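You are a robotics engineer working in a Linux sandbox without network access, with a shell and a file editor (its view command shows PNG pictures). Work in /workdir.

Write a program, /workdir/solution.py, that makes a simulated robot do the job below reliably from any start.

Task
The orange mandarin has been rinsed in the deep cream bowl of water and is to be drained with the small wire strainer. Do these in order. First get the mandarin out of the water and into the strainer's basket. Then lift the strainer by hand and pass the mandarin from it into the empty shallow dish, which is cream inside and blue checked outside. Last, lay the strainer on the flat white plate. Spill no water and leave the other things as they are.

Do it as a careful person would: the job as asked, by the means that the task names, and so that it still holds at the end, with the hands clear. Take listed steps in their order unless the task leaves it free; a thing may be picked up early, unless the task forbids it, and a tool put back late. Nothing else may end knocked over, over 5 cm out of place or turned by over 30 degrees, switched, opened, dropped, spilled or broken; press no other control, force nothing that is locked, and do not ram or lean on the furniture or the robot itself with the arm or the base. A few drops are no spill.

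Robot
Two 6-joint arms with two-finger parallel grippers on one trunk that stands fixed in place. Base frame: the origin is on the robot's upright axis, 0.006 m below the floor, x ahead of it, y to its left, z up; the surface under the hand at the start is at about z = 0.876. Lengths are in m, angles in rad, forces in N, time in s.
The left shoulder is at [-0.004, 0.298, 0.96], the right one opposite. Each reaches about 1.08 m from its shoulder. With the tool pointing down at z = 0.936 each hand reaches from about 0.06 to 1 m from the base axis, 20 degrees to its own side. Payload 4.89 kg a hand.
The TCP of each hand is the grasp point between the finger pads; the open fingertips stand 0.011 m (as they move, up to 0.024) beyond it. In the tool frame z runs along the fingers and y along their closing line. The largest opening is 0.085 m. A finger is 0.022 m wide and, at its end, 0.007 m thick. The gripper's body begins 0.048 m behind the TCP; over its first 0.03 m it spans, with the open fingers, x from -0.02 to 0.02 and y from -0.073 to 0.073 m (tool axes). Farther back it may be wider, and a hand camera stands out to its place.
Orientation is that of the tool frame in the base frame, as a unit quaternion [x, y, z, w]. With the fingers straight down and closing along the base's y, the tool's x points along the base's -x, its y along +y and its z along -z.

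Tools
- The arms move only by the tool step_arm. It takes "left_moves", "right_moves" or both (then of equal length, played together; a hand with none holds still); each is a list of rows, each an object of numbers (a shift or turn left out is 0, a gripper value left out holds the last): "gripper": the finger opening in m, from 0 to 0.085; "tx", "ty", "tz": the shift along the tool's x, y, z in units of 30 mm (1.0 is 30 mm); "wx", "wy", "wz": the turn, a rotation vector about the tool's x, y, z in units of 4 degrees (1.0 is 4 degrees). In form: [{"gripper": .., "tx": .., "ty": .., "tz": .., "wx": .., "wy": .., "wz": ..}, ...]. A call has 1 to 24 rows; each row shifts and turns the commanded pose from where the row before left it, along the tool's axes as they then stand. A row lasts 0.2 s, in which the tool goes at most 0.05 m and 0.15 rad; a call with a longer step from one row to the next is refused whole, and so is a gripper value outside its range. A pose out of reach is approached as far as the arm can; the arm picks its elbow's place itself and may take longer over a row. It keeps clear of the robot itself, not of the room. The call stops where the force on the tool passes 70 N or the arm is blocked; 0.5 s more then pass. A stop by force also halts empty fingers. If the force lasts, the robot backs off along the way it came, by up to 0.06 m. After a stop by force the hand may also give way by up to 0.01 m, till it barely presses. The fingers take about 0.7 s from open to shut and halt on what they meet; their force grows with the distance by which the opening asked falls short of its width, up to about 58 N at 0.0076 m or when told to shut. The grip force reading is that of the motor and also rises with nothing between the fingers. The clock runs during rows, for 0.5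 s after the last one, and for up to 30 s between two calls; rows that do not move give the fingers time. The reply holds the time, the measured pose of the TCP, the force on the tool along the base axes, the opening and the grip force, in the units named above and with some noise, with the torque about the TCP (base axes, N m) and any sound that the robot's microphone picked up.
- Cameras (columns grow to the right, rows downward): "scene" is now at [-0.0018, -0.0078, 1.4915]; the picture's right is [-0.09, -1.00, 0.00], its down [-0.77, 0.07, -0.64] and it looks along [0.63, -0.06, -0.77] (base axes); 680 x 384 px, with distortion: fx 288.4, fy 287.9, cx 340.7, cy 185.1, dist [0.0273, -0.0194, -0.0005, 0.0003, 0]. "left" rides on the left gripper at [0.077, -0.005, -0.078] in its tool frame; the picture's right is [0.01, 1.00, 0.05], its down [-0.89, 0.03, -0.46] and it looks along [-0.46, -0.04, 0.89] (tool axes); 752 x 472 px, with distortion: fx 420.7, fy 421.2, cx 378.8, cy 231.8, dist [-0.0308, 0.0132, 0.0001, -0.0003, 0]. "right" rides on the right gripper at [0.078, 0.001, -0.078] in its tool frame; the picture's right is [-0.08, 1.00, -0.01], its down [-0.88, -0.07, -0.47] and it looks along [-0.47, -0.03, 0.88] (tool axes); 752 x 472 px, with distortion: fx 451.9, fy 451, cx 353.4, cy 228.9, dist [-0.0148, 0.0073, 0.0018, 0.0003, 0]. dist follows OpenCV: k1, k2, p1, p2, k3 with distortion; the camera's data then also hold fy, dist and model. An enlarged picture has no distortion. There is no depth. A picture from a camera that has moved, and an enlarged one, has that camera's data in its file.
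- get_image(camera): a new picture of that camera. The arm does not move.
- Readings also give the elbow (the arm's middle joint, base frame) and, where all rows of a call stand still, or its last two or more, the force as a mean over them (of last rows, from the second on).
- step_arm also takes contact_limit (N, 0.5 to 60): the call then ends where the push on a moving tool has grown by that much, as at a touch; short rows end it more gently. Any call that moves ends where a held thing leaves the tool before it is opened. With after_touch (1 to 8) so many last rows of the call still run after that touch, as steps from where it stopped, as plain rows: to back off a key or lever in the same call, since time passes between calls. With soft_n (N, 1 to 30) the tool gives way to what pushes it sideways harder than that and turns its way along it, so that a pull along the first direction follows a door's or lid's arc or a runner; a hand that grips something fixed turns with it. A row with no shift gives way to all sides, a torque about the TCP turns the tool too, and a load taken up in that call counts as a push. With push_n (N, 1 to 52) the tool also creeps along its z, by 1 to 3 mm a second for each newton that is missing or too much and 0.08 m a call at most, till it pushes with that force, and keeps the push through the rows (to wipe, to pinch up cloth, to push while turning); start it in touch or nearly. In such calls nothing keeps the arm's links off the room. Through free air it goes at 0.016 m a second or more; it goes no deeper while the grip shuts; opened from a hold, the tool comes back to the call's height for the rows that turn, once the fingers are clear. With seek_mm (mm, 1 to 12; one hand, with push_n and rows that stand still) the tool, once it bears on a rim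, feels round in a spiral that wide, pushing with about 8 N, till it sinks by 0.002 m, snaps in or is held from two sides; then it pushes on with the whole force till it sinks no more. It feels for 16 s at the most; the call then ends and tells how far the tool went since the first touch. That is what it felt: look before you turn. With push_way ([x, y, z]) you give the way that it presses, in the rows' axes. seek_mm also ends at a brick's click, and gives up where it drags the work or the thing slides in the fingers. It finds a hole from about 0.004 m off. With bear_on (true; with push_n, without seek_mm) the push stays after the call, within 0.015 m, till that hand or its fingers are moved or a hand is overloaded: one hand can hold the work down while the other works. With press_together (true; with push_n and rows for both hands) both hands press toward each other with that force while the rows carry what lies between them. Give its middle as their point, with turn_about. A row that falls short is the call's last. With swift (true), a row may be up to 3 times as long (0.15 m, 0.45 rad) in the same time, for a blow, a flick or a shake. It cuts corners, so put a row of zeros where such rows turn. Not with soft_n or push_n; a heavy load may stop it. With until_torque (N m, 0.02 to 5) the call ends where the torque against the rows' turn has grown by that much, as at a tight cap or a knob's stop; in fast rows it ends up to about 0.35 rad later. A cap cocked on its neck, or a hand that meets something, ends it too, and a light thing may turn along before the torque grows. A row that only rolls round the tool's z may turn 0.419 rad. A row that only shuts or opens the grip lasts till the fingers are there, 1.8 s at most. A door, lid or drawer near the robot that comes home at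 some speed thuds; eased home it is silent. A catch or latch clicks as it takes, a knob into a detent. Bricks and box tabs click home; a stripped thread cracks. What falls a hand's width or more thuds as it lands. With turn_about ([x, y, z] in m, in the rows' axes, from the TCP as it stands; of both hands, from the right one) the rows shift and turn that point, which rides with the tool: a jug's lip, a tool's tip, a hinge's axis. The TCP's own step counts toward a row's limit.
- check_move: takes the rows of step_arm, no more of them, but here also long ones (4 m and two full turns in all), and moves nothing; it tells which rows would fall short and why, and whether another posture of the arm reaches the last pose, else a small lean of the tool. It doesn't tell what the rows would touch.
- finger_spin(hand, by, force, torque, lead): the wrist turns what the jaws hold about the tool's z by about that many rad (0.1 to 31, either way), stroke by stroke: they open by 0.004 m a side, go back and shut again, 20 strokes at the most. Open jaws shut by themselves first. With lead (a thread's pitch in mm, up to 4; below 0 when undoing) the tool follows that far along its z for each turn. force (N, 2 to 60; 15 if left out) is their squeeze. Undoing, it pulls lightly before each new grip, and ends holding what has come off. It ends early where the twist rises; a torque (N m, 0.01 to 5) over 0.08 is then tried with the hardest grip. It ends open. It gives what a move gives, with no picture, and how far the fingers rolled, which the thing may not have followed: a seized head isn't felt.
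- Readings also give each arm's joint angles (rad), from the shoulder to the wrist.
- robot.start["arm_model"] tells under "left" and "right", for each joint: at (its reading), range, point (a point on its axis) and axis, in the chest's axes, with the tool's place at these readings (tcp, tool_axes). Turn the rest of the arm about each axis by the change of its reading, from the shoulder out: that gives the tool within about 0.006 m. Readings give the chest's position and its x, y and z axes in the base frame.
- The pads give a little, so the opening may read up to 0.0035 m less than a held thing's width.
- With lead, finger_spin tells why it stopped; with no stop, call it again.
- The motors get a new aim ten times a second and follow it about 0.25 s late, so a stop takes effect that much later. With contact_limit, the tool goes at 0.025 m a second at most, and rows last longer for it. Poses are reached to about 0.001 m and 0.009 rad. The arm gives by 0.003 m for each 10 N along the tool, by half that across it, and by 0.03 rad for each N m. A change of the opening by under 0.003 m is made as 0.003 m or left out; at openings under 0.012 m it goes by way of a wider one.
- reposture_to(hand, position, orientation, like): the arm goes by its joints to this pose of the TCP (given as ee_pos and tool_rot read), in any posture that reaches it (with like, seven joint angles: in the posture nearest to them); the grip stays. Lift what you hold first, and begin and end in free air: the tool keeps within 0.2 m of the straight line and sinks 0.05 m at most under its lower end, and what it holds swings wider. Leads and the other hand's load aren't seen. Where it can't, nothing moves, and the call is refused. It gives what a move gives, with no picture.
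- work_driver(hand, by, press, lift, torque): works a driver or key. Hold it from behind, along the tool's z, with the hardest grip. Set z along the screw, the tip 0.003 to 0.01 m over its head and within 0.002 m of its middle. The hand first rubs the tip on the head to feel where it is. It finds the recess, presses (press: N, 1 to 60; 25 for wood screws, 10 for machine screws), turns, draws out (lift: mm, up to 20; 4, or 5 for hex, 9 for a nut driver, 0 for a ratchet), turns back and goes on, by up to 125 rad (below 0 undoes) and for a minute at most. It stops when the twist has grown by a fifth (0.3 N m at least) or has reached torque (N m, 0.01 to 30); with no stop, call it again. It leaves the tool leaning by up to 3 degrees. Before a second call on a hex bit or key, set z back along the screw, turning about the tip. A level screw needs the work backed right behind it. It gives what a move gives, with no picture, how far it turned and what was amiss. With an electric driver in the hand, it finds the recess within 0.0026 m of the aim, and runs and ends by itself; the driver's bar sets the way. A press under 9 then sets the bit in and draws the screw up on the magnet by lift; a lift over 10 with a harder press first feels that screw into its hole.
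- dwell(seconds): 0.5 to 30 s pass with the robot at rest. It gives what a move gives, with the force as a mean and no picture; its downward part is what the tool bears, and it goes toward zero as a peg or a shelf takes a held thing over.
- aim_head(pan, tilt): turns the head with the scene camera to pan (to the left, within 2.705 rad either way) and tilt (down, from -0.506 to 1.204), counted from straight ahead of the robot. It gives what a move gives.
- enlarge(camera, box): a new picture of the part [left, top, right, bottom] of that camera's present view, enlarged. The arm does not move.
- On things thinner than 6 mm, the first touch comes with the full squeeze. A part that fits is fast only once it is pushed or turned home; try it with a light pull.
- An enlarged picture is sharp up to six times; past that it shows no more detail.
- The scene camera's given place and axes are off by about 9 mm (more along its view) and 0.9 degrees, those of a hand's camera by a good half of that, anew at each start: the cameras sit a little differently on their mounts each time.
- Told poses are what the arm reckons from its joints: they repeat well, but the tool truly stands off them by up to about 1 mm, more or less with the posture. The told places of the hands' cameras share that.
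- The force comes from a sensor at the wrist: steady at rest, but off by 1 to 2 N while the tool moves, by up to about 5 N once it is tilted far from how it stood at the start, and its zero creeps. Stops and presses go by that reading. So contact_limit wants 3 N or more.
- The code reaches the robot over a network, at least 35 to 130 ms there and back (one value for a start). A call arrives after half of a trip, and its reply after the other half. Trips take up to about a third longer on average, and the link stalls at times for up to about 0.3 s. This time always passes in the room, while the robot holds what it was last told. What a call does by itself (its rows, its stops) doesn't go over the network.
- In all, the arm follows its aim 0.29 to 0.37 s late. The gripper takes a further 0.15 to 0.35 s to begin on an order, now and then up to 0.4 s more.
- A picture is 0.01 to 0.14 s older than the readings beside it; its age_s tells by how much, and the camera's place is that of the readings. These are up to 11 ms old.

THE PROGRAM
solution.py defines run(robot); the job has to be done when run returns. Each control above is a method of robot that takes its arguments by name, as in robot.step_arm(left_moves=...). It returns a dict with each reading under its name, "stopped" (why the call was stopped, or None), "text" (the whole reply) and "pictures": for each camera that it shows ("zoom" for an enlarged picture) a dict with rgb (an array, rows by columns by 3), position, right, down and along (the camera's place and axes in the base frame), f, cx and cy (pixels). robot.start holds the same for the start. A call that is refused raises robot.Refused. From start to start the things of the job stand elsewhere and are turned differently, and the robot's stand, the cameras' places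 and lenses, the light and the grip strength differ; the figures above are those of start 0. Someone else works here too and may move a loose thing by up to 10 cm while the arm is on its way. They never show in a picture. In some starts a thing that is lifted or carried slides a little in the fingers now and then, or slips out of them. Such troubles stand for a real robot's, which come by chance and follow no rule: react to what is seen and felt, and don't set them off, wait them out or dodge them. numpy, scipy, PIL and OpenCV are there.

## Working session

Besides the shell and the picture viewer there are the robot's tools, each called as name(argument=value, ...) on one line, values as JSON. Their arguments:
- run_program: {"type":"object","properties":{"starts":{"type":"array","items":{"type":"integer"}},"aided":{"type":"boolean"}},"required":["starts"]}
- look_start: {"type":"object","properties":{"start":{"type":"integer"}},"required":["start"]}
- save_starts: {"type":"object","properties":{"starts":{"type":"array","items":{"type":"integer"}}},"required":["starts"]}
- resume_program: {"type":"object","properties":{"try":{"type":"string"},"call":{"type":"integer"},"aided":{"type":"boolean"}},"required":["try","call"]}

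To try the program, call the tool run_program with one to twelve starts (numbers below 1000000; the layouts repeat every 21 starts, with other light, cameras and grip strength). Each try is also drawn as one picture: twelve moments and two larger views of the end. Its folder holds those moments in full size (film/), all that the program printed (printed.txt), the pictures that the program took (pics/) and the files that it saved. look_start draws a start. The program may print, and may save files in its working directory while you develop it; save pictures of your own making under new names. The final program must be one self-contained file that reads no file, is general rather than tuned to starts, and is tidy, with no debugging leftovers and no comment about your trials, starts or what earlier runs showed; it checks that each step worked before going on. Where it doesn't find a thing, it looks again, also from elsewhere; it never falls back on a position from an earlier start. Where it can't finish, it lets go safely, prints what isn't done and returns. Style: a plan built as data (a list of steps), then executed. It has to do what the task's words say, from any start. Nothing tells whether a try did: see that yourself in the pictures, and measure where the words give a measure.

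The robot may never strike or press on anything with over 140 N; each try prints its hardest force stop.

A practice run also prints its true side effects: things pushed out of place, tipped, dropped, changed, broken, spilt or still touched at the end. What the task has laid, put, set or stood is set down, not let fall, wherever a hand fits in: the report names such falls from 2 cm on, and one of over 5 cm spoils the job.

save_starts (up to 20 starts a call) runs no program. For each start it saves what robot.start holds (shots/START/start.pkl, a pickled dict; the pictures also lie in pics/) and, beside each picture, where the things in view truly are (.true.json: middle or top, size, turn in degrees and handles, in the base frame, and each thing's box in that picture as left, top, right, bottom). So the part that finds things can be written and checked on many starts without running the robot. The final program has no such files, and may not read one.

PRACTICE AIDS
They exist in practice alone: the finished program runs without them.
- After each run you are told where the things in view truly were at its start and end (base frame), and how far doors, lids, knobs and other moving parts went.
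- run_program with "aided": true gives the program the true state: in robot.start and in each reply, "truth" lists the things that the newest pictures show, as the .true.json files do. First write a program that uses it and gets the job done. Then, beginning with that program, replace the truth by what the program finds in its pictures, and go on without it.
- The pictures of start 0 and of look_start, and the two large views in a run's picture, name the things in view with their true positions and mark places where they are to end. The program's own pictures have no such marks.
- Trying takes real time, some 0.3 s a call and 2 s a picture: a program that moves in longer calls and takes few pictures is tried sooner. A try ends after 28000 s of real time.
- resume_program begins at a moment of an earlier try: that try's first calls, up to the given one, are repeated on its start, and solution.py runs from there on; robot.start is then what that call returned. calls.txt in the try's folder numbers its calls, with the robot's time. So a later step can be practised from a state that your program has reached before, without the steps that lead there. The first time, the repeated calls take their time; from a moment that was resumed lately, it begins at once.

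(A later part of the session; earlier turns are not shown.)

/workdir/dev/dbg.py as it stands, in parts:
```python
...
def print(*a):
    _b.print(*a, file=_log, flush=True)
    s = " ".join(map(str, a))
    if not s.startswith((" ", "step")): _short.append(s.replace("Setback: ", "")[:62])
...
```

```bash
cd /workdir/dev; sed -n 1,420p p6_job.py
```

```text
# ---------------------------------------------------------------- the job

ROUGH_LEVEL = 0.87      # the counter's height is only roughly known until it has been touched
HEADROOM = 0.115        # at this height over the counter a hand passes above the mugs,
LOW_HEADROOM = 0.05     # and at this one above the dish and the plate
FRUIT_IN_HAND = np.array([0, 0, 0.01])
HANDLE_OPENING, FRUIT_OPENING = 0.04, 0.077
LIGHT_HOLD = 4.0        # a squeeze (N) that holds the mandarin and leaves no dent
HANDOVER_COST = 3.0     # what passing the strainer to the other hand counts against strain and crowding
CRAMPED = 1.8           # and the crowding from which the fingers don't fit beside the handle
COMPASS = np.arange(0, 360, 15) * DEG

# hover is where the hand takes its last look, way the tool poses of the action itself.
Option = namedtuple("Option", "cost hand hover way")


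def cheapest(options, what):
    best = min(options, key=lambda option: option.cost, default=None)
    if best is None or not np.isfinite(best.cost):
        raise Setback(f"{what} is out of reach")
    return best


def least_cost(options):
    return min((option.cost for option in options), default=np.inf)


def viewpoint(hands, point, distance):
    """The handiest pose from which one of these hands sees a point from above."""
    options = []
    for hand, yaw, lean in itertools.product(hands, COMPASS[::2], np.array([0, 15, 30]) * DEG):
        pose = hand.arm.pointing_at(point, yaw, lean) @ shift(*-place(hand.mount) - distance * hand.gaze)
        effort = 0.2 * np.linalg.norm(turn_between(hand.tool, pose)) + apart(place(hand.tool), place(pose))
        beyond = 20 * max(0, pose[0, 3] - 0.7)
        options.append(Option(hand.arm.strain([pose]) + effort + beyond + lean, hand, pose, []))
    return cheapest(options, "the viewpoint")


def handle_grasp(lean, skew=0.0):
    """Tool pose in the strainer's frame: across the handle, leaning toward its end, the camera over the basket."""
    depth = 0.011 + 0.006 * abs(np.sin(lean))
    return (shift(*GRIP_POINT) @ turn(HANDLE_SLOPE * Y) @ turn(skew * Z) @ turn(-lean * Y) @ turn(np.pi * X)
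            @ shift(z=-depth))


def resting_tool(lying, grip):
    """Tool pose at which a thing held at grip lies so, but for a droop that the hand can't lean far enough to undo."""
    return lying @ turn(max(0, np.arctan2(grip[2, 0], grip[0, 0]) - 35 * DEG) * Y) @ inverse(grip)


class Job:
    def __init__(self, robot):
        self.link = Link(robot)
        self.hands = [Hand(self.link, side) for side in HANDS]
        self.hand = self.hands[0]
        self.calibrated = self.level_felt = False
        self.level = ROUGH_LEVEL
        self.head_error = UNMOVED
        self.clutter = Clutter()
        self.things = {}
        self.fallen = set()
        self.mandarin_in = None

    # ---- moving

    def lacking(self, way, points, floors):
        """How far, at each pose of a way, these points of the hand lie below a map of heights."""
        points = swept(way, points)
        return (self.level + self.clutter.lookup(floors, points) - points[..., 2]).max(1).clip(0)

    def cross(self, hand, goal):
        """Go over the counter to a pose; a load stays low and over bare counter, where a fall does least harm."""
        def exposure(way):
            harm = self.clutter.harm(heights, swept(way[1:], transform(load.pose, load.body))).mean(1)
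            return CAREFUL.rows(way) @ (0.15 + np.sqrt(harm))

        if apart(place(hand.tool), place(goal)) < 0.025 and np.linalg.norm(turn_between(hand.tool, goal)) < 0.3:
            return hand.move([goal], CAREFUL)
        load, heights, ways = hand.load, self.clutter.heights(self.things), hand.arm.routes(hand.tool, goal)
        floors = np.clip(ndimage.maximum_filter(heights, 11) + 0.02, LOW_HEADROOM if load else HEADROOM, HEADROOM)
        for way in sorted(ways, key=exposure) if load else ways:
            lift = self.lacking(way, hand.hull(), floors)
            if load:
                tall = np.where(heights > LOW_HEADROOM, heights, -1)
                lift = np.maximum(lift, self.lacking(way, transform(load.pose, load.droop), tall))
            needed = np.array(way)[:, 2, 3] + ndimage.maximum_filter(lift, 3)
            arch = np.minimum(np.maximum.accumulate(needed), np.maximum.accumulate(needed[::-1])[::-1])
            raised = [shift(z=z - pose[2, 3]) @ pose for pose, z in zip(way, arch)] + [goal]
            if np.isfinite(hand.arm.strain(raised, first=2)):
                return self.carry(raised, heights) if load else hand.move(raised, BRISK)
        raise Setback("the arm has no way to that pose")

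    def carry(self, way, heights):
        """Take the load along a way; before it passes low over a rim, see that it hasn't slid down in the fingers."""
        hand, load, tops = self.hand, self.hand.load, np.where(heights > 0, heights, -1)
        halt = np.argmax(self.lacking(way, transform(load.pose, load.droop), tops) > 0.005)
        if halt:
            hand.move(way[:halt], CAREFUL)
            self.hand_view()
            if hand.load is not load and self.lacking(way[halt:], hand.hull(), tops + 0.008).any():
                raise Setback(f"the {load.name} has slid down in the fingers")
        hand.move(way[halt:], CAREFUL)

    def park(self, hand):
        goal = shift(*PARKING[hand.side], ROUGH_LEVEL + 0.33) @ FINGERS_DOWN
        if np.linalg.norm(place(hand.tool) - place(goal)) > 0.02:
            self.cross(hand, goal)

    def go(self, hand, goal):
        """Take a hand to a pose, with the other one out of its way."""
        for other in self.hands:
            if other is not hand:
                self.park(other)
        self.hand = hand
        self.cross(hand, goal)

    def rise(self, height, pace=CAREFUL):
        self.hand.move([shift(z=height) @ self.hand.tool], pace)

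    def step_aside(self, distance):
        """Take the load sideways, over bare counter if there is any, to clear the view of what lies under it."""
        def cost(pose):
            body = transform(pose @ hand.load.pose, hand.load.body)
            return 0.2 * hand.arm.strain([pose]) + self.clutter.harm(heights, body).mean()

        hand, heights = self.hand, self.clutter.heights(self.things)
        bearings = heading(hand.tool) + np.array([60, 90, 120, -60, -90, -120]) * DEG
        poses = [shift(distance * np.cos(b), distance * np.sin(b)) @ hand.tool for b in bearings]
        self.cross(hand, min(poses, key=cost))

    def rate(self, hand, hover, way, hull, heights, extra=0.0):
        """An option with its cost: the arm's strain, and how hand and wrist crowd other things."""
        cost = hand.arm.strain([shift(z=0.07) @ hover, hover, *way]) + extra
        if np.isfinite(cost):
            bodies = (np.concatenate([transform(pose, hull), hand.arm.underside(pose)]) for pose in way[::3])
            cost += max(self.clutter.risk(heights, body - self.level * Z) for body in bodies)
        return Option(cost, hand, hover, way)

    # ---- looking

    def note_mandarin(self, view, sighting):
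        """Work out from a sighting what the mandarin lies in, and where."""
        def rest_in(name):
            if name == "strainer":
                return transform(self.things[name], FRUIT_SEAT), 0.016
            vessel, rim = VESSELS[name], place(self.things[name])
            return rim + (FRUIT_HALF_HEIGHT + vessel.floor - vessel.height) * Z, vessel.radius - 0.015

        def outside(name):
            rest, room = rest_in(name)
            return apart(sighting.at_height(rest[2]), rest) - room

        height, self.mandarin_in = self.level + FRUIT_HALF_HEIGHT, None
        self.things.setdefault("bowl", shift(*sighting.at_height(height)[:2], self.level + VESSELS["bowl"].height))
        for name in ("strainer", *VESSELS):
            if name in self.things and outside(name) < 0.1:
                self.spot(view, name)
                if outside(name) < 0:
                    height, self.mandarin_in = rest_in(name)[0][2], name
                    break
        self.things["mandarin"] = shift(*sighting.at_height(height))

    def spot(self, view, name, anywhere=False):
        """Look for a thing in a picture, near its last place or anywhere; tells whether it was found."""
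        guess = None if anywhere else self.things.get(name)
        region = WORK_AREA if guess is None else around(place(guess), 0.14)
        if name == "mandarin":
            sighting = find_mandarin(view, self.level + 0.035)
            if sighting:
                self.note_mandarin(view, sighting)
            return sighting is not None
        sightings, clear = orange_sightings(view), view.clear.copy()
        for sighting in sightings:
            view.hide(sighting.hull)
        if name == "strainer":
            fit = find_strainer(view, region, self.level, guess, name in self.fallen)
        else:
            others = [self.things.get(other) for other in VESSELS if other != name]
            fit = find_vessel(view, name, region, self.level, guess, others)
        view.clear = clear
        if fit:
            self.things[name] = fit.pose
        return fit is not None

    def head_view(self, box=None):
        return View(self.link.picture("scene", box), self.head_error)

    def head_close_up(self, whole, region):
        corners = whole.project(list(itertools.product(*region, [self.level + 0.02])))
        box = np.clip([corners.min(0), corners.max(0)], 0, np.subtract(whole.rgb.shape[1::-1], 1))
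        return self.head_view(box.ravel())

    def head_view_of(self, name):
        return self.head_close_up(self.head_view(), around(place(self.things[name]), 0.16))

    def head_views(self, name):
        """Enlarged pictures of parts of the counter, the likeliest for that thing first."""
        whole = self.head_view()
        self.clutter.add(whole, self.level, {})
        parts = (self.head_close_up(whole, ((0.3, 1.0), (y - 0.3, y + 0.3)))
                 for y in self.nearest_first(name, (-0.3, 0.03, 0.36)))
        if name != "strainer":
            return parts
        # Its wires are told from other things only in a close-up.
        hints = sorted((hint for part in parts for hint in strainer_hints(part, WORK_AREA, self.level)[:3]),
                       key=lambda hint: -hint[0])
        return (self.head_close_up(whole, around(transform(pose, STRAINER_MIDDLE), 0.12)) for _, pose in hints[:5])

    def nearest_first(self, name, ys):
        last_y = self.things[name][1, 3] if name in self.things else 0.0
        return sorted(ys, key=lambda y: abs(y - last_y))

    def search_views(self, name):
        """Pictures from ever other places: the head's, again with the arm moved aside, then the hands' from above."""
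        yield from self.head_views(name)
        if self.hand.load:
            for aside in np.sign(self.hand.arm.base[1]) * np.array([0.12, -0.24]):
                self.cross(self.hand, shift(-0.03, aside, 0.06) @ self.hand.tool)
                yield from self.head_views(name)
                yield self.hand_view()
            return
        self.park(self.hand)
        yield from self.head_views(name)
        for y, x in itertools.product(self.nearest_first(name, (-0.44, -0.22, 0.0, 0.22, 0.44)), (0.48, 0.76)):
            option = viewpoint(self.hands, np.array([x, y, self.level]), 0.45)
            self.go(option.hand, option.hover)
            yield self.hand_view()

    def search(self, name, views=None):
        """Find a thing anywhere; views that are passed in again go on after the picture that showed it."""
        if not any(self.spot(view, name, anywhere=True) for view in views or self.search_views(name)):
            raise Setback(f"the {name} is nowhere to be seen")

    def hand_view(self):
        view = self.hand.view()
        if self.holding("strainer"):
            self.measure_strainer_grip(view)
            view.hide(view.project(transform(self.hand.tool @ self.hand.load.pose, BASKET_BODY)))
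        elif self.holding("mandarin"):
            self.check_fruit_grip(view)
        return view

    def inspect(self, name, hands=None):
        """Measure a thing from above with an empty hand; returns the picture."""
        views = self.search_views(name)
        if name not in self.things:
            self.search(name, views)
        for _ in range(6):
            target = transform(self.things[name], STRAINER_MIDDLE) if name == "strainer" else place(self.things[name])
            option = viewpoint(hands or self.hands, target, 0.36 if name == "plate" else 0.31)
            self.go(option.hand, option.hover)
            view, before = self.hand_view(), place(self.things[name])
            if not self.spot(view, name):
                self.search(name, views)
            elif apart(before, place(self.things[name])) < 0.06:
                self.clutter.add(view, self.level, {name: self.things[name]})
                return view
        raise Setback(f"the {name} can't be made out from above")

    def still_there(self, name):
        """Whether a new picture from the hand confirms a thing's place; None if it doesn't show the thing."""
        view, before = self.hand_view(), self.things[name]
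        if not self.spot(view, name):
            return None
        now = self.things[name]
        return bool(apart(place(before), place(now)) < 0.007 and abs(wrap(heading(now) - heading(before))) < 8 * DEG)

    def close_in(self, name, options):
        """Hover at the best option for a thing, following the thing if it has moved; returns that option."""
        views = self.search_views(name)
        for _ in range(6):
            rated = options()
            best = cheapest(rated, f"the {name}")
            self.go(best.hand, best.hover)
            confirmed = self.still_there(name)
            if confirmed:
                refined = next(new for old, new in zip(rated, options()) if old is best)
                if np.isfinite(refined.cost):
                    return refined
            elif confirmed is None:
                self.rise(0.1)
                if not self.spot(self.hand_view(), name):
                    self.search(name, views)
        raise Setback(f"the {name} isn't where it was seen")

    # ---- what the hand holds

    def holding(self, name):
        return self.hand.load is not None and self.hand.load.name == name

    def lost(self, name):
        pose = self.hand.tool @ self.hand.load.pose
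        self.things[name], self.hand.load = shift(z=self.level + 0.06 - pose[2, 3]) @ pose, None
        self.fallen.add(name)
        return Setback(f"the {name} is no longer in the hand")

    def check_fruit_grip(self, view):
        hand = self.hand
        if hand.squeeze < 1.5 and not self.shows_orange(view, place(hand.tool @ hand.load.pose)):
            raise self.lost("mandarin")

    def measure_strainer_grip(self, view):
        hand = self.hand
        if hand.opening < 0.004:
            raise self.lost("strainer")
        guess = hand.tool @ hand.load.pose
        pose = find_held_strainer(view, guess)
        if pose is not None and np.linalg.norm(place(pose) - place(guess)) > 0.007:
            hand.load = hand.load._replace(pose=inverse(hand.tool) @ pose)

    @staticmethod
    def shows_orange(view, centre):
        """Whether the picture is orange where a mandarin at that place would be; None if it is out of view."""
        pixels = view.project(centre + np.concatenate([circle(r, 12)[:, 0] for r in (0.018, 0.023)])
                              @ view.camera[:3, :3].T)
        shown = view.shows(pixels)
        return bool(view.sample(view.orange, pixels)[shown].mean() > 0.5) if shown.sum() > 1 else None

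    # ---- ways of doing each thing

    def fruit_grasps(self, hand):
        centre, heights = place(self.things["mandarin"]), self.clutter.heights(self.things)
        hull, options = np.concatenate(hand_parts(FRUIT_OPENING)), []
        heights[self.clutter.distances(centre) < 0.05] = 0
        if self.mandarin_in:
            off_middle = (centre - place(self.things[self.mandarin_in]))[:2]
            heights[self.clutter.distances(place(self.things[self.mandarin_in])) < 0.11] = 0
        for yaw, lean in itertools.product(COMPASS, (0, 12 * DEG)):
            grasp = hand.arm.pointing_at(centre, yaw, lean) @ shift(*-FRUIT_IN_HAND)
            to_wall = 100 * abs(grasp[:2, 1] @ off_middle) if self.mandarin_in else 0
            options.append(self.rate(hand, grasp @ shift(z=-0.085), [grasp], hull, heights, 8 * lean + to_wall))
        return options

    def seatings(self, hand, middle):
        """Ways to set the mandarin, held at middle in the tool's frame, into the basket."""
        strainer, heights = self.things["strainer"], self.clutter.heights(self.things)
        over_rim = max(FRUIT_SEAT[2], fingertip_reach(2 * FRUIT_RADIUS) - middle[2] + 0.003)
        upright = np.cross(Z, strainer[2, :3])
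        hull, options = np.concatenate(hand_parts(FRUIT_OPENING)), []
        for yaw, share in itertools.product(COMPASS, (0, 1)):
            facing = turn(share * upright) @ turn(yaw * Z) @ FINGERS_DOWN
            seat = strainer @ shift(z=over_rim) @ facing @ shift(*-middle)
            askew = (0.5 + 2 * share) * np.sin(yaw) ** 2 + share
            options.append(self.rate(hand, shift(z=0.05) @ seat @ shift(-0.02), [seat], hull, heights, askew))
        return options

    def handle_grasps(self, hand, leans, favourite):
        strainer, heights = self.things["strainer"], self.clutter.heights(self.things)
        unrolled = strainer @ turn(-np.arctan2(strainer[2, 1], strainer[2, 2]) * X)
        hull, options = np.concatenate(hand_parts(HANDLE_OPENING)), []
        for lean, skew in itertools.product(leans, (0, -8, 8, -16, 16)):
            grasp = unrolled @ handle_grasp(lean * DEG, skew * DEG)
            grasp[2, 3] += max(0, self.level - transform(grasp, hull)[:, 2].min())
            options.append(self.rate(hand, grasp @ shift(z=-0.06), [grasp], hull, heights,
                                     0.05 * abs(lean - favourite) + 0.25 * abs(skew)))
        return options

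    def pourings(self, hand, grip):
        """Ways to tip the basket over its nose, skimming the dish's floor, with the strainer held at grip."""
        dish, heights = VESSELS["dish"], self.clutter.heights(self.things)
        centre = place(self.things["dish"]) - dish.height * Z
        heights[heights == dish.height] = 0
        hull = np.concatenate(hand_parts(0.018) + [transform(grip, STRAINER_BODY)])
        way = []
        for tilt in np.arange(25, 86, 5) * DEG:
            tool = shift(np.interp(tilt, (25 * DEG, 60 * DEG), (-0.012, -0.038))) @ turn(tilt * Y) @ inverse(grip)
            points = transform(tool, hull)
            surface = np.interp(np.hypot(points[:, 0], points[:, 1]), (0.033, dish.radius), (dish.floor, dish.height))
            way.append(shift(z=(surface - points[:, 2]).max() + 0.004) @ tool)
        hover = shift(0.045, 0, LOW_HEADROOM + 0.045) @ inverse(grip)
        options = []
        for spin in (shift(*centre) @ turn(yaw * Z) for yaw in COMPASS):
            hemmed_in = np.mean(self.clutter.lookup(heights, transform(spin, np.outer((0.09, 0.12, 0.16), X))) != 0)
            options.append(self.rate(hand, spin @ hover, [spin @ pose for pose in way], hull, heights, 0.6 * hemmed_in))
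        return options

    def layings(self, hand, grip):
        """Ways to lay the strainer across the plate: the basket in its hollow, the handle on its rim."""
        plate, heights = VESSELS["plate"], self.clutter.heights(self.things)
        centre = place(self.things["plate"]) + (plate.floor - plate.height) * Z
        heights[heights == plate.height] = 0
        hull = np.concatenate(hand_parts(HANDLE_OPENING) + [transform(grip, STRAINER_BODY)])
        rests = [resting_tool(shift(*centre) @ turn(yaw * Z) @ shift(0.04, 0, 0.038) @ turn(-9.5 * DEG * Y), grip)
                 for yaw in COMPASS]
        return [self.rate(hand, shift(z=0.09) @ rest, [rest], hull, heights) for rest in rests]

    def counter_rests(self, hand, taker):
        """Ways to set the load down on the counter, near by, so that the taker can grasp it."""
        load, here, heights = hand.load, place(hand.tool), self.clutter.heights(self.things)
        spots = self.clutter.cells[::8, ::8][self.clutter.room(heights)[::8, ::8] > 0.08]
        heights = ndimage.maximum_filter(np.abs(heights), 13)
        hull = np.concatenate(hand_parts(HANDLE_OPENING) + [transform(load.pose, load.body)])
        posture = shift(*-STRAINER_MIDDLE) @ STRAINER_LYING if load.name == "strainer" else shift(z=FRUIT_HALF_HEIGHT)
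        options = []
        for spot, yaw in itertools.product(sorted(spots, key=lambda p: apart(p, here))[:36], COMPASS[::2]):
            lying = shift(*spot[:2], self.level) @ turn(yaw * Z) @ posture
            rest, regrasp = resting_tool(lying, load.pose), lying @ handle_grasp(15 * DEG)
            bother = 2 * taker.arm.strain([shift(z=0.13) @ regrasp, regrasp]) + 3 * apart(spot, here)
            options.append(self.rate(hand, shift(z=0.06) @ rest, [rest], hull, heights, bother))
        return options

    def nearest_turn(self, options):
        """Favour the options that the loaded hand reaches with little turning."""
        roll = self.hand.arm.posture(self.hand.tool)[1]
        return [o._replace(cost=o.cost + 0.15 * abs(self.hand.arm.posture(o.hover)[1] - roll)) for o in options]

    # ---- handling the strainer

    def grip_handle(self, options):
        self.hand.set_opening(HANDLE_OPENING)
        option = self.close_in("strainer", options)
        hand, grasp = option.hand, option.way[0]
        hand.reach_into(grasp, 0.04, "handle")
        if not self.still_there("strainer"):
            raise Setback("the handle isn't between the fingers")
        hand.ease_opening(0.016)
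        hand.set_opening(0)
        if not 0.008 < hand.opening < 0.026:
            raise Setback("the fingers missed the handle")
        held = inverse(hand.tool) @ self.things.pop("strainer") @ shift(*GRIP_POINT)
```

```bash
cd /workdir; cat dev/dbg.py; cat dev/build.sh; for s in 2022 2027 2031; do echo == $s; wc -l runs/067_start$s/calls.txt; cut -c1-160 runs/067_start$s/calls.txt | sed -n 25,75p; done
```

```text
# ======== development logging
import builtins as _b, pickle as _pk, time as _tm, traceback as _tb
_log = open("log.txt", "w"); _T = {}; _O = {}; _maps = []; _pics = []; _short = []
_KEYS = {"mandarin": "mandarin", "tea strainer": "strainer", "checked dish": "dish", "side plate": "plate", "cereal bowl": "bowl"}
def print(*a):
    _b.print(*a, file=_log, flush=True)
    s = " ".join(map(str, a))
    if not s.startswith((" ", "step")): _short.append(s.replace("Setback: ", "")[:62])
def _f(v, k=1e3): return "[" + " ".join("%.1f" % (x * k) for x in v) + "]"
_call = Link.call
def _c(self, control, **kw):
    r = _call(self, control, **kw); self.n = getattr(self, "n", 0) + 1
    for t in r.get("truth") or []:
        n = _KEYS.get(t["name"])
        if not n and t.get("size") and t.get("centre"):
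            same = [k for k in _O if k[0] == t["name"] and apart(_O[k]["centre"], t["centre"]) < 0.095]
            if not same: _O[(t["name"], len(_O))] = t
            else:
                k = min(same, key=lambda k: apart(_O[k]["centre"], t["centre"]))
                if apart(_O[k]["centre"], t["centre"]) > 0.003: print("MOVED", t["name"], _f(np.subtract(t["centre"], _O[k]["centre"]))); _O[k] = t
        if n:
            o = _T.get(n)
            if o is None or np.abs(np.subtract(o["centre"], t["centre"])).max() > 0.0015 or abs(o["tilt"] - t["tilt"]) > 1:
                print("      truth", n, t["centre"], "yaw", t["yaw"], "tilt", t["tilt"])
            _T[n] = t
    if control == "step_arm":
        h = "left" if "left_moves" in kw else "right"
        print("    #%d t%.0f %s rows %d" % (self.n, r["t"], h, len(kw[h + "_moves"])), r[h + "_ee_pos"], "w", r[h + "_grip_width"], r[h + "_grasp_force"], "F", r[h + "_force"], "q6", r[h + "_joint angles"][-1], (r["stopped"] or "")[:90], *[l for l in r["text"].split("\n") if "sound" in l or "heard" in l or "thud" in l])
    if control == "dwell": print("    #%d dwell" % self.n, [(r[h + "_grip_width"], r[h + "_grasp_force"]) for h in HANDS])
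    for p in (r.get("pictures") or {}).values():
        _pics.append(dict(p, n=self.n, cam=kw.get("camera"), read={k: v for k, v in self.readings.items() if k not in ("pictures", "truth", "arm_model")}, T=dict(_T)))
        print("    #%d pic %d %s" % (self.n, len(_pics) - 1, kw.get("camera")))
    return r
Link.call = _c
_bf = best_fit; _last = [None]
def best_fit(fits):
    _last[0] = [(round(f.support, 2), round(float(f.scale), 2)) for f in fits]; return _bf(fits)
_spot = Job.spot
def _s(self, view, name, *a, **k):
    _last[0] = None; ok = _spot(self, view, name, *a, **k); e = ""
    if ok:
        P = self.things[name]; c = transform(P, [-0.0475, 0, -0.0035]) if name == "strainer" else place(P)
        e = _f(c) + (" err " + _f(c - _T[name]["centre"]) if name in _T else "")
        if name == "strainer": e += " ypr " + _f(Rotation.from_matrix(P[:3, :3]).as_euler("ZYX"), 1 / DEG)
        if name == "mandarin": e += " in %s" % (self.mandarin_in,)
    print("  spot", name, ok, e, _last[0]); return ok
Job.spot = _s
def _wrapgrip(fn):
    def w(self, view):
        _last[0] = None; r = fn(self, view); L = self.hand.load; P = self.hand.tool @ L.pose
        c = transform(P, [-0.0475, 0, -0.0035]) if L.name == "strainer" else place(P)
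        print("  grip", L.name, _f(place(L.pose)), _f(Rotation.from_matrix((turn(np.pi * X) @ L.pose)[:3, :3]).as_euler("YZX"), 1 / DEG) if L.name == "strainer" else "", "err " + _f(c - _T[L.name]["centre"]) if L.name in _T else "", _last[0]); return r
    return w
Job.check_fruit_grip = _wrapgrip(Job.check_fruit_grip); Job.measure_strainer_grip = _wrapgrip(Job.measure_strainer_grip)
_ch = cheapest
def cheapest(options, what):
    o = _ch(options, what); print("  choose", what, o.hand.side, "%.2f" % o.cost, "of", sum(np.isfinite(x.cost) for x in options)); return o
_cross = Job.cross
def _cr(self, hand, goal):
    if not hand.load: return _cross(self, hand, goal)
    mv = hand.move
    def m(way, pace, **k):
        P = np.array([transform(p, hand.hull()) for p in way]); low = P[..., 2].min(1) - self.level; gaps = []
        for t in list(_O.values()) + [_T[n] for n in ("bowl", "dish", "plate") if n in _T]:
            c, s = t["centre"], t["size"]
            if max(s[:2]) < 0.3: gaps.append((round(1e3 * np.hypot((np.hypot(P[..., 0] - c[0], P[..., 1] - c[1]) - max(s[:2]) / 2).clip(0), (P[..., 2] - c[2] - s[2] / 2).clip(0)).min()), t["name"]))
        print("  carry", hand.load.name, "low", " ".join("%.0f" % (v * 100) for v in low[::3]), sorted(gaps)[:3])
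        _maps.append(dict(h=self.clutter.heights(self.things), P=P, O=list(_O.values()), low=low))
        return mv(way, pace, **k)
    hand.move = m
    try: return _cross(self, hand, goal)
    finally: del hand.move
Job.cross = _cr
_pinch = Hand.pinch
def _p(self, *a):
    n = self.link.n; ok = _pinch(self, *a); print("pinch %d calls %.1f/%.1f" % (self.link.n - n, 1e3 * self.opening, self.squeeze)); return ok
Hand.pinch = _p
_run = run
def run(robot):
    t0 = _tm.process_time()
    try: _run(robot)
    except Exception: print("CRASH", _tb.format_exc()); _b.print(_tb.format_exc()[-600:])
    finally:
        for p in _pics: p["rgb"] = cv2.imencode(".png", np.ascontiguousarray(p["rgb"]))[1]
        _pk.dump(_maps, open("maps.pkl", "wb"))
        _pk.dump(_pics, open("pics.pkl", "wb")); _b.print(" | ".join(_short)[-700:], "| cpu %.0f pics %d" % (_tm.process_time() - t0, len(_pics)))
cd /workdir/dev; cat p1_geom.py p2_shapes.py p3_view.py p4_find.py p5_hand.py p6_job.py > V.py
if [ "$1" = final ]; then cp V.py ../solution.py; else cat V.py dbg.py > ../solution.py; fi
if [ "$1" = drop ]; then sed "s/DROPSPEC/$2/" drop.py >> ../solution.py; sed -i 's/^MAX_SETBACKS = 8/MAX_SETBACKS = 4/' ../solution.py; fi
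if [ "$1" = res ]; then cat arm.py res.py >> ../solution.py; sed -i "s/^MAX_SETBACKS = 8/MAX_SETBACKS = 3/" ../solution.py; fi
python3 -c "import V"
== 2022
118 runs/067_start2022/calls.txt
25 37.1 s get_image
26 37.2 s enlarge
27 38.0 s get_image
28 38.1 s enlarge
29 39.2 s enlarge
30 40.1 s enlarge
31 40.9 s enlarge
32 44.3 s step_arm
33 44.4 s get_image
34 45.9 s step_arm
35 49.4 s step_arm
36 49.5 s get_image
37 51.7 s step_arm
38 51.7 s get_image
39 56.1 s step_arm
40 57.3 s step_arm
41 58.6 s step_arm
42 59.6 s dwell
43 60.7 s step_arm
44 62.7 s step_arm
45 63.7 s dwell
46 64.8 s step_arm
47 66.0 s step_arm
48 67.1 s dwell
49 68.1 s step_arm
50 69.2 s step_arm
51 70.2 s dwell
52 71.3 s step_arm
53 72.5 s step_arm
54 73.6 s dwell
55 74.8 s step_arm
56 76.1 s step_arm
57 77.1 s dwell
58 78.6 s step_arm
59 79.8 s step_arm
60 81.0 s dwell
61 84.0 s step_arm
62 84.1 s get_image
63 89.7 s step_arm
64 90.6 s step_arm
65 90.6 s get_image
66 93.6 s step_arm
67 93.7 s get_image
68 97.2 s step_arm
69 99.1 s step_arm
70 100.3 s step_arm
71 102.2 s step_arm
72 103.8 s step_arm
73 106.1 s step_arm
74 106.2 s get_image
75 107.9 s step_arm
== 2027
116 runs/067_start2027/calls.txt
25 37.1 s get_image
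26 37.3 s enlarge
27 38.0 s get_image
28 38.2 s enlarge
29 39.3 s enlarge
30 40.2 s enlarge
31 41.1 s enlarge
32 45.1 s step_arm
33 45.1 s get_image
34 47.2 s step_arm
35 50.7 s step_arm
36 53.8 s step_arm
37 53.9 s get_image
38 56.1 s step_arm
39 56.2 s get_image
40 60.3 s step_arm
41 61.6 s step_arm
42 63.7 s step_arm
43 64.8 s dwell
44 65.8 s step_arm
45 67.1 s step_arm
46 68.1 s dwell
47 69.4 s step_arm
48 70.7 s step_arm
49 71.7 s dwell
50 72.8 s step_arm
51 74.0 s step_arm
52 75.1 s dwell
53 76.2 s step_arm
54 77.4 s step_arm
55 78.5 s dwell
56 79.8 s step_arm
57 81.0 s step_arm
58 82.1 s dwell
59 83.3 s step_arm
60 84.8 s step_arm
61 85.9 s dwell
62 89.1 s step_arm
63 89.2 s get_image
64 94.8 s step_arm
65 94.9 s get_image
66 97.7 s step_arm
67 97.8 s get_image
68 101.4 s step_arm
69 103.8 s step_arm
70 105.3 s step_arm
71 107.1 s step_arm
72 108.8 s step_arm
73 110.7 s step_arm
74 110.7 s get_image
75 112.5 s step_arm
== 2031
113 runs/067_start2031/calls.txt
25 35.5 s enlarge
26 36.3 s get_image
27 36.5 s enlarge
28 37.7 s enlarge
29 38.6 s enlarge
30 39.4 s enlarge
31 43.7 s step_arm
32 43.9 s get_image
33 45.7 s step_arm
34 49.5 s step_arm
35 52.2 s step_arm
36 52.3 s get_image
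37 55.5 s step_arm
38 55.6 s get_image
39 60.0 s step_arm
40 61.4 s step_arm
41 62.6 s step_arm
42 63.7 s dwell
43 65.2 s step_arm
44 66.4 s step_arm
45 67.5 s dwell
46 68.6 s dwell
47 69.9 s step_arm
48 71.3 s step_arm
49 72.4 s dwell
50 73.8 s step_arm
51 75.1 s step_arm
52 76.2 s dwell
53 77.6 s step_arm
54 79.0 s step_arm
55 80.2 s dwell
56 81.6 s step_arm
57 83.0 s step_arm
58 84.2 s dwell
59 87.4 s step_arm
60 87.5 s get_image
61 93.3 s step_arm
62 94.6 s step_arm
63 94.7 s get_image
64 97.5 s step_arm
65 97.6 s get_image
66 101.4 s step_arm
67 103.3 s step_arm
68 104.5 s step_arm
69 106.5 s step_arm
70 108.3 s step_arm
71 110.4 s step_arm
72 110.5 s get_image
73 112.5 s step_arm
74 115.3 s step_arm
75 115.4 s get_image
```

```bash
cd /workdir; for d in runs/066_* runs/067_*; do echo -n "$(basename $d):$(grep -c dwell $d/calls.txt) "; done; echo; sed -n 420,738p dev/p6_job.py; bash dev/build.sh
```

```text
066_start2011:1 066_start2012:2 066_start2013:1 066_start2014:1 066_start2015:1 066_start2016:1 066_start2017:1 066_start2018:1 066_start2019:1 066_start2020:3 067_start2021:1 067_start2022:7 067_start2023:1 067_start2024:1 067_start2025:1 067_start2026:2 067_start2027:7 067_start2028:1 067_start2029:2 067_start2030:1 067_start2031:7 
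        held = inverse(hand.tool) @ self.things.pop("strainer") @ shift(*GRIP_POINT)
        pitch = np.arctan2(held[2, 0], held[0, 0])
        squared = shift(held[0, 3], 0, held[2, 3]) @ turn(np.pi * X) @ turn(pitch * Y) @ shift(*-GRIP_POINT)
        hand.load = Load("strainer", squared, STRAINER_BODY, BASKET_DROOP)
        self.rise(0.025, SLOW)

    def draw_clear(self):
        """Draw the empty strainer away from what it lies against, with the fingertips in its basket."""
        def room_after(pull):
            heights = self.clutter.heights(self.things)
            beside_grip = self.clutter.lookup(self.clutter.room(heights), transform(strainer, GRIP_POINT) + pull)
            track = transform(strainer, STRAINER_BODY) + np.linspace(0.25 * pull, pull, 4)[:, None]
            return beside_grip - 0.3 * self.clutter.harm(heights, track).mean()

        hand, strainer = self.hand, self.things["strainer"]
        pull = max((transform(turn(yaw * Z), 0.045 * X) for yaw in COMPASS), key=room_after)
        dips = (hand.arm.pointing_at(place(strainer), yaw, 0) for yaw in COMPASS)
        dip = min(dips, key=lambda pose: hand.arm.strain([pose]))
        hand.set_opening(0)
        self.go(hand, shift(z=0.06) @ dip)
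        hand.move([dip, shift(*1.3 * pull) @ dip, shift(*pull) @ dip], SLOW, contact_limit=4)
        self.rise(0.06, GENTLE)

    def set_down(self, rest):
        """Lower the load toward the tool pose at which it should rest, and let go where it touches."""
        hand, name = self.hand, self.hand.load.name
        hand.move([shift(z=hand.tool[2, 3] - rest[2, 3]) @ rest, shift(z=0.02) @ rest], SLOW, contact_limit=4)
        hand.lower_to_touch(shift(z=-0.008) @ rest)
        self.things[name], hand.load = hand.tool @ hand.load.pose, None
        self.let_go(HANDLE_OPENING if name == "strainer" else FRUIT_OPENING)

    def let_go(self, opening):
        hand = self.hand
        hand.ease_opening(opening - 0.004)
        hand.set_opening(opening)
        hand.move([hand.tool @ shift(z=-0.03)], SLOW)
        self.rise(0.05)

    def set_on_counter(self, taker):
        """Set the load down on a bare stretch where the taker can grasp it, planning anew if it slides on the way."""
        hand = self.hand
        for _ in range(3):
            load = hand.load
            option = cheapest(self.nearest_turn(self.counter_rests(hand, taker)), "a bare stretch of the counter")
            self.go(hand, option.hover)
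            self.hand_view()
            if hand.load is load:
                break
        self.set_down(option.way[0])

    # ---- the steps

    def get_ready(self):
        self.link.call("aim_head", pan=0.0, tilt=0.82)
        for hand in self.hands:
            hand.set_opening(0.085)
            self.park(hand)
            for _ in range(3):
                if hand.calibrate():
                    break
                hand.move([shift(0.02, -0.15 * hand.tool[1, 3], -0.03) @ hand.tool], BRISK)
            else:
                raise Setback(f"the {hand.side} camera doesn't show the fingers clearly")
        self.calibrated = True

    def look_for_mandarin(self):
        self.search("mandarin")

    def touch_counter(self):
        merit = np.minimum(self.clutter.room(self.clutter.heights(self.things)), 0.13)
        merit -= 0.1 * self.clutter.distances(place(self.things["bowl"]))
        spot = self.clutter.cells[np.unravel_index(merit.argmax(), merit.shape)]
        pose = shift(*spot[:2], ROUGH_LEVEL + fingertip_reach(0.018)) @ FINGERS_DOWN
        hand = min(self.hands, key=lambda h: apart(h.arm.base, spot))
        hand.set_opening(0.018)
        self.go(hand, shift(z=HEADROOM) @ pose)
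        hand.move([shift(z=0.025) @ pose], SLOW, contact_limit=4)
        if not hand.lower_to_touch(shift(z=-0.03) @ pose):
            raise Setback("the counter wasn't felt")
        level = hand.tool[2, 3] - fingertip_reach(hand.opening)
        self.things = {name: shift(z=level - self.level) @ pose for name, pose in self.things.items()}
        self.level, self.level_felt = level, True
        self.rise(0.06)

    def survey(self):
        """Turn the head camera's told axes to where the hand sees the mandarin, then find the other things."""
        from_above = self.inspect("mandarin")
        self.park(self.hand)
        centre = place(self.things["mandarin"])
        sighting = find_mandarin(self.head_view_of("mandarin"), centre[2])
        if sighting:
            swing = turn(np.cross(sighting.ray, unit(centre - sighting.origin)))
            self.head_error = shift(*sighting.origin) @ swing @ shift(*-sighting.origin) @ self.head_error
        self.clutter = Clutter()
        self.clutter.add(from_above, self.level, {})
        for name in ("dish", "plate", "strainer"):
            self.search(name)

    def take_mandarin(self):
        def whole_cost(hand):
            return least_cost(self.fruit_grasps(hand)) + least_cost(self.seatings(hand, FRUIT_IN_HAND))

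        self.free_hand()
        self.inspect("strainer")
        if not self.mandarin_found():
            self.search("mandarin")
        hand = min(self.hands, key=whole_cost)
        hand.set_opening(FRUIT_OPENING)
        self.inspect("mandarin", [hand])
        grasp = self.close_in("mandarin", lambda: self.fruit_grasps(hand)).way[0]
        hand.reach_into(grasp, 0.06, "mandarin")
        if not hand.pinch(2 * FRUIT_RADIUS, LIGHT_HOLD):
            raise Setback("the fingers missed the mandarin")
        held = shift(*place(inverse(hand.tool) @ self.things.pop("mandarin"))) @ turn(np.pi * X)
        hand.load = Load("mandarin", held, FRUIT_BODY, FRUIT_BODY - 0.02 * Z)
        self.rise(0.06, SLOW)

    def seat_mandarin(self):
        hand = self.hand
        seat = self.close_in("strainer", lambda: self.nearest_turn(self.seatings(hand, place(hand.load.pose)))).way[0]
        hand.move([shift(z=0.035) @ seat, shift(z=0.016) @ seat], SLOW, contact_limit=4)
        if not self.still_there("strainer"):
            raise Setback("the basket isn't under the mandarin")
        hand.lower_to_touch(seat)
        self.things["mandarin"], hand.load = shift(*place(hand.tool @ hand.load.pose)), None
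        self.let_go(FRUIT_OPENING)

    def lift_strainer(self):
        def grasps(hand):
            return self.handle_grasps(hand, (25, 30, 35, 40), 35)

        def whole_cost(hand):
            best = min(grasps(hand), key=lambda option: option.cost)
            grip = inverse(best.way[0]) @ self.things["strainer"]
            to_plate = min(least_cost(self.layings(hand, grip)), HANDOVER_COST)
            return best.cost + least_cost(self.pourings(hand, grip)) + to_plate

        hand = min(self.hands, key=whole_cost)
        if hand is not self.hand:
            self.inspect("strainer", [hand])
        self.grip_handle(lambda: grasps(hand))
        self.things.pop("mandarin", None)

    def tip_mandarin(self):
        hand = self.hand
        option = self.close_in("dish", lambda: self.nearest_turn(self.pourings(hand, hand.load.pose)))
        if not self.mandarin_in_lifted_basket():
            raise Setback("the mandarin has left the basket on the way")
        first = option.way[0]
        hand.move([shift(z=0.05) @ first], GENTLE)
        if self.still_there("dish") is False:
            raise Setback("the dish isn't under the basket")
        hand.move([shift(z=0.012) @ first], SLOW, contact_limit=4)
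        if not hand.lower_to_touch(shift(z=-0.02) @ first):
            raise Setback("the floor of the dish wasn't felt")
        error = hand.tool[2, 3] - first[2, 3]
        way = [shift(z=error + 0.003) @ pose for pose in option.way]
        hand.move(way[:1], SLOW)
        hand.follow(way, Pace(0.005, 0.025), contact_limit=8)
        hand.move([shift(z=0.06) @ hand.tool], SLOW)
        hand.move([shift(z=0.035) @ option.hover], CAREFUL)
        self.step_aside(0.12)

    def ready_strainer(self):
        """Get the strainer into a hand that reaches the plate, by way of the counter."""
        def grasps():
            return self.handle_grasps(taker, (-15, 0, 15, 25, 35), 15)

        if self.strainer_can_reach_plate():
            return
        taker = self.plate_hand()
        if self.holding("strainer"):
            self.set_on_counter(taker)
        self.inspect("strainer", [taker])
        on_counter = abs(self.things["strainer"][2, 3] - self.level - STRAINER_LYING[2, 3]) < 0.01
        if on_counter and least_cost(grasps()) > CRAMPED:
            self.draw_clear()
            self.inspect("strainer", [taker])
        self.grip_handle(grasps)

    def lay_strainer(self):
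        hand = self.hand
        self.set_down(self.close_in("plate", lambda: self.nearest_turn(self.layings(hand, hand.load.pose))).way[0])

    def withdraw(self):
        for hand in self.hands:
            self.park(hand)

    # ---- their checks

    def cameras_ready(self):
        return self.calibrated

    def mandarin_found(self):
        return "mandarin" in self.things

    def counter_felt(self):
        return self.level_felt

    def things_found(self):
        return all(name in self.things for name in ("strainer", *VESSELS))

    def mandarin_in_hand(self):
        if self.holding("mandarin"):
            self.hand_view()
        return self.holding("mandarin")

    def mandarin_in_basket(self):
        self.free_hand_of("strainer")
        return not self.hand.load and self.spot(self.inspect("strainer"), "mandarin") and self.mandarin_in == "strainer"

    def mandarin_in_lifted_basket(self):
        if not self.holding("strainer"):
            return False
        view = self.hand.view()
        self.measure_strainer_grip(view)
        seat = transform(self.hand.tool @ self.hand.load.pose, FRUIT_SEAT)
        seen = self.shows_orange(view, seat)
        return self.shows_orange(View(self.link.picture("scene")), seat) if seen is None else seen

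    def mandarin_in_dish(self):
        return not self.mandarin_in_lifted_basket() and self.dish_shows_mandarin(self.hand_view())

    def dish_shows_mandarin(self, first_view):
        self.mandarin_in = None
        views = itertools.chain([first_view], self.search_views("dish"))
        return any(self.spot(view, "mandarin") for view in views) and self.mandarin_in == "dish"

    def plate_hand(self):
        if "plate" not in self.things:
            self.search("plate")
        return min(self.hands, key=lambda hand: apart(hand.arm.base, place(self.things["plate"])))

    def strainer_can_reach_plate(self):
        if not self.holding("strainer"):
            return False
        self.hand_view()
        bearable = np.inf if self.hand is self.plate_hand() else HANDOVER_COST
        return least_cost(self.layings(self.hand, self.hand.load.pose)) < bearable

    def strainer_on_plate(self):
        if self.hand.load or self.mandarin_in != "dish" or not self.spot(self.inspect("plate"), "strainer"):
            return False
        return apart(transform(self.things["strainer"], -0.04 * X), place(self.things["plate"])) < 0.04

    def all_in_place(self):
        hands_clear = all(hand.tool[2, 3] > self.level + 2 * HEADROOM for hand in self.hands)
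        return hands_clear and self.dish_shows_mandarin(self.head_view_of("dish"))

    # ---- after a setback

    def back_off(self):
        """Get the hand up into free air, keeping only what it is known to hold."""
        hand = self.hand
        if not hand.load and hand.squeeze > 2:
            hand.set_opening(hand.opening + 0.02)
        height = self.level + HEADROOM - transform(hand.tool, hand.hull())[:, 2].min()
        if height > 0:
            self.rise(height, GENTLE)

    def free_hand_of(self, name):
        if self.holding(name):
            self.free_hand()

    def free_hand(self):
        for hand in self.hands:
            if hand.load:
                self.hand = hand
                self.set_on_counter(hand)


# ---------------------------------------------------------------- the plan

Step = namedtuple("Step", "name act check")

PLAN = [
    Step("get ready", Job.get_ready, Job.cameras_ready),
    Step("find the mandarin", Job.look_for_mandarin, Job.mandarin_found),
    Step("feel the height of the counter", Job.touch_counter, Job.counter_felt),
    Step("find the other things", Job.survey, Job.things_found),
    Step("take the mandarin", Job.take_mandarin, Job.mandarin_in_hand),
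    Step("set the mandarin in the basket", Job.seat_mandarin, Job.mandarin_in_basket),
    Step("lift the strainer", Job.lift_strainer, Job.mandarin_in_lifted_basket),
    Step("tip the mandarin into the dish", Job.tip_mandarin, Job.mandarin_in_dish),
    Step("take the strainer in a hand that reaches the plate", Job.ready_strainer, Job.strainer_can_reach_plate),
    Step("lay the strainer on the plate", Job.lay_strainer, Job.strainer_on_plate),
    Step("withdraw the hands", Job.withdraw, Job.all_in_place),
]
MAX_SETBACKS = 8


def attempt(action, job):
    """Run an action or a check; a setback is reported and counts as failure."""
    try:
        return action(job)
    except Setback as setback:
        print(f"Setback: {setback}")
        return False


def run(robot):
    job = Job(robot)
    index = setbacks = 0
    while index < len(PLAN) and setbacks < MAX_SETBACKS:
        step = PLAN[index]
        print(f"step: {step.name}")
        if attempt(step.act, job) is False:
            attempt(Job.back_off, job)
        if not attempt(step.check, job):
            setbacks += 1
            # Go on after the latest step whose result still holds.
            index = next((i for i in reversed(range(index)) if attempt(PLAN[i].check, job)), -1)
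        index += 1
    if index == len(PLAN):
        print("Done.")
        return
    for action in (Job.back_off, Job.free_hand, Job.withdraw):
        attempt(action, job)
    print("Not done: " + "; ".join(step.name for step in PLAN[index:-1] or PLAN[-1:]))
```

run_program(starts=[2022,2027,2031])

```text
start 2022: the program ran to its end; ended at 168 s after 98 calls; force stops 0; side effects: none; picture: runs/068_start2022/film.png
truly, at the start (base frame, m): mandarin middle [0.489, 0.149, 0.892], turned -94.0 degrees; tea strainer middle [0.431, -0.289, 0.885], turned 174.0 degrees; checked dish middle [0.396, -0.112, 0.877], turned -91.0 degrees; side plate middle [0.818, 0.19, 0.871], turned -69.0 degrees; cereal bowl middle [0.489, 0.149, 0.895], turned -94.0 degrees; enamel mug middle [0.637, -0.017, 0.901], turned 172.0 degrees; tea bag middle [0.641, 0.122, 0.864]; tea bag middle [0.651, 0.186, 0.864]; sponge middle [0.597, -0.511, 0.88]; milk pan middle [0.691, -0.408, 0.91], turned 90.0 degrees; enamel mug middle [0.681, -0.127, 0.901], turned -172.0 degrees; kettle lid middle [0.825, -0.268, 0.974], turned 131.0 degrees
truly, at the end (base frame, m): mandarin middle [0.386, -0.138, 0.889], turned -5.0 degrees; tea strainer middle [0.813, 0.184, 0.895], turned 61.0 degrees; checked dish middle [0.393, -0.122, 0.877], turned -94.0 degrees; side plate middle [0.818, 0.19, 0.871], turned -69.0 degrees; draining board middle [0.487, -0.741, 0.867], turned -96.0 degrees; sponge middle [0.597, -0.511, 0.88]
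truly, parts that move: utensil drawer slides from 0 (shut) to 360 (open) mm: 0 at the start, 0 to 0 on the way, 0 at the end; dial turns from 0 (shut) to 355 (open) degrees: 0 at the start, 0 to 0 on the way, 0 at the end; linen drawer slides from 0 (shut) to 360 (open) mm: 0 at the start, 0 to 0 on the way, 0 at the end; water pump switch turns from 0 (shut) to 48 (open) degrees: 48 at the start, 48 to 48 on the way, 48 at the end; fridge switch turns from 0 (shut) to 48 (open) degrees: 48 at the start, 48 to 48 on the way, 48 at the end; bench light switch turns from 0 (shut) to 48 (open) degrees: 48 at the start, 48 to 48 on the way, 48 at the end; washing-up liquid pump slides from 0 (shut) to 13 (open) mm: -0 at the start, -0 to -0 on the way, -0 at the end
pinch 3 calls 59.5/5.7 | Done. | cpu 13 pics 40

start 2027: the program ran to its end; ended at 170 s after 99 calls; force stops 0; side effects: none; picture: runs/068_start2027/film.png
truly, at the start (base frame, m): mandarin middle [0.583, 0.182, 0.894], turned -77.0 degrees; tea strainer middle [0.512, -0.178, 0.887], turned -77.0 degrees; checked dish middle [0.506, 0.024, 0.878], turned 87.0 degrees; side plate middle [0.892, 0.24, 0.873], turned -37.0 degrees; cereal bowl middle [0.583, 0.182, 0.897], turned -77.0 degrees; tea bag middle [0.728, 0.157, 0.866]; enamel mug middle [0.708, 0.047, 0.903], turned 141.0 degrees; tea bag middle [0.735, 0.221, 0.866]; enamel mug middle [0.723, -0.128, 0.903], turned -140.0 degrees; sugar bowl lid middle [0.886, 0.016, 0.937], turned -108.0 degrees; linen drawer middle [0.559, -0.27, 0.734], slid to 0.0 (shut 0.0, open 0.36)
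truly, at the end (base frame, m): mandarin middle [0.517, 0.003, 0.89], turned -129.0 degrees; tea strainer middle [0.888, 0.246, 0.897], turned -61.0 degrees; checked dish middle [0.508, 0.023, 0.878], turned 87.0 degrees; side plate middle [0.892, 0.24, 0.873], turned -37.0 degrees; draining board middle [0.605, -0.711, 0.868], turned -94.0 degrees
truly, parts that move: linen drawer slides from 0 (shut) to 360 (open) mm: 0 at the start, 0 to 0 on the way, 0 at the end; utensil drawer slides from 0 (shut) to 360 (open) mm: 0 at the start, 0 to 0 on the way, 0 at the end; dial turns from 0 (shut) to 355 (open) degrees: 0 at the start, 0 to 0 on the way, 0 at the end; washing-up liquid pump slides from 0 (shut) to 13 (open) mm: -0 at the start, -0 to -0 on the way, -0 at the end
pinch 3 calls 59.2/4.8 | Done. | cpu 12 pics 40

start 2031: the program ran to its end; ended at 183 s after 99 calls; force stops 0; side effects: none; picture: runs/068_start2031/film.png
truly, at the start (base frame, m): mandarin middle [0.423, 0.235, 0.906], turned -96.0 degrees; tea strainer middle [0.448, -0.123, 0.899], turned -93.0 degrees; checked dish middle [0.406, 0.08, 0.89], turned 94.0 degrees; side plate middle [0.669, 0.467, 0.885], turned 7.0 degrees; cereal bowl middle [0.423, 0.235, 0.909], turned -96.0 degrees; tea bag middle [0.604, 0.246, 0.878]; tea bag middle [0.601, 0.311, 0.878]; enamel mug middle [0.669, 0.166, 0.915], turned 113.0 degrees; sponge middle [0.677, -0.415, 0.891]; sugar bowl lid middle [0.807, 0.122, 0.957], turned -56.0 degrees; enamel mug middle [0.612, -0.023, 0.915], turned -112.0 degrees; sugar bowl middle [0.807, 0.122, 0.91], turned -56.0 degrees; milk pan middle [0.824, -0.3, 0.924], turned 105.0 degrees; linen drawer middle [0.509, -0.202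, 0.745], slid to 0.0 (shut 0.0, open 0.36); lid middle [0.937, 0.364, 1.085], turned -54.0 degrees
truly, at the end (base frame, m): mandarin middle [0.391, 0.097, 0.902], turned 59.0 degrees; tea strainer middle [0.673, 0.463, 0.909], turned 135.0 degrees; checked dish middle [0.406, 0.083, 0.89], turned 93.0 degrees; side plate middle [0.669, 0.467, 0.885], turned 7.0 degrees; cereal bowl middle [0.423, 0.235, 0.909], turned -96.0 degrees; dial middle [0.583, 0.718, 0.923], turned to 0.0 degrees (shut 0.0, open 355.0); draining board middle [0.626, -0.63, 0.88], turned -84.0 degrees; tea bag middle [0.601, 0.311, 0.878]; kitchen timer middle [0.583, 0.718, 0.892], turned -47.0 degrees
truly, parts that move: linen drawer slides from 0 (shut) to 360 (open) mm: 0 at the start, 0 to 0 on the way, 0 at the end; dial turns from 0 (shut) to 355 (open) degrees: 0 at the start, 0 to 0 on the way, 0 at the end; utensil drawer slides from 0 (shut) to 360 (open) mm: 0 at the start, 0 to 0 on the way, 0 at the end; washing-up liquid pump slides from 0 (shut) to 13 (open) mm: -0 at the start, -0 to -0 on the way, -0 at the end; spray bottle trigger turns from 0 (shut) to 20 (open) degrees: -0 at the start, -0 to -0 on the way, -0 at the end
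pinch 3 calls 59.6/6.4 | Done. | cpu 13 pics 40
```

```bash
cd /workdir; cat > solution.py <<'E'
import numpy as np
def run(robot):
    s = robot.start
    h = "left" if s["left_ee_pos"][2] < s["right_ee_pos"][2] else "right"
    def show(tag, r):
        print(tag, "t%.1f" % r["t"], "%.1f/%.1f" % (1e3 * r[h + "_grip_width"], r[h + "_grasp_force"]), r[h + "_force"], (r.get("stopped") or "")[:30], end=" | ")
    show("start", s); print(s[h + "_ee_pos"])
    for o in np.arange(0.94 * 0.062, 0.8 * 0.062, -0.0008):
        show("o%.1f" % (1e3 * o + 7), robot.step_arm(**{h + "_moves": [{"gripper": float(o + 0.007)}]}))
        show("c%.1f" % (1e3 * o), robot.step_arm(**{h + "_moves": [{"gripper": float(o)}]}))
        r = robot.dwell(seconds=0.5); show("d", r); print()
        if r[h + "_grasp_force"] > 4: break
E
```

```text
(no output)
```

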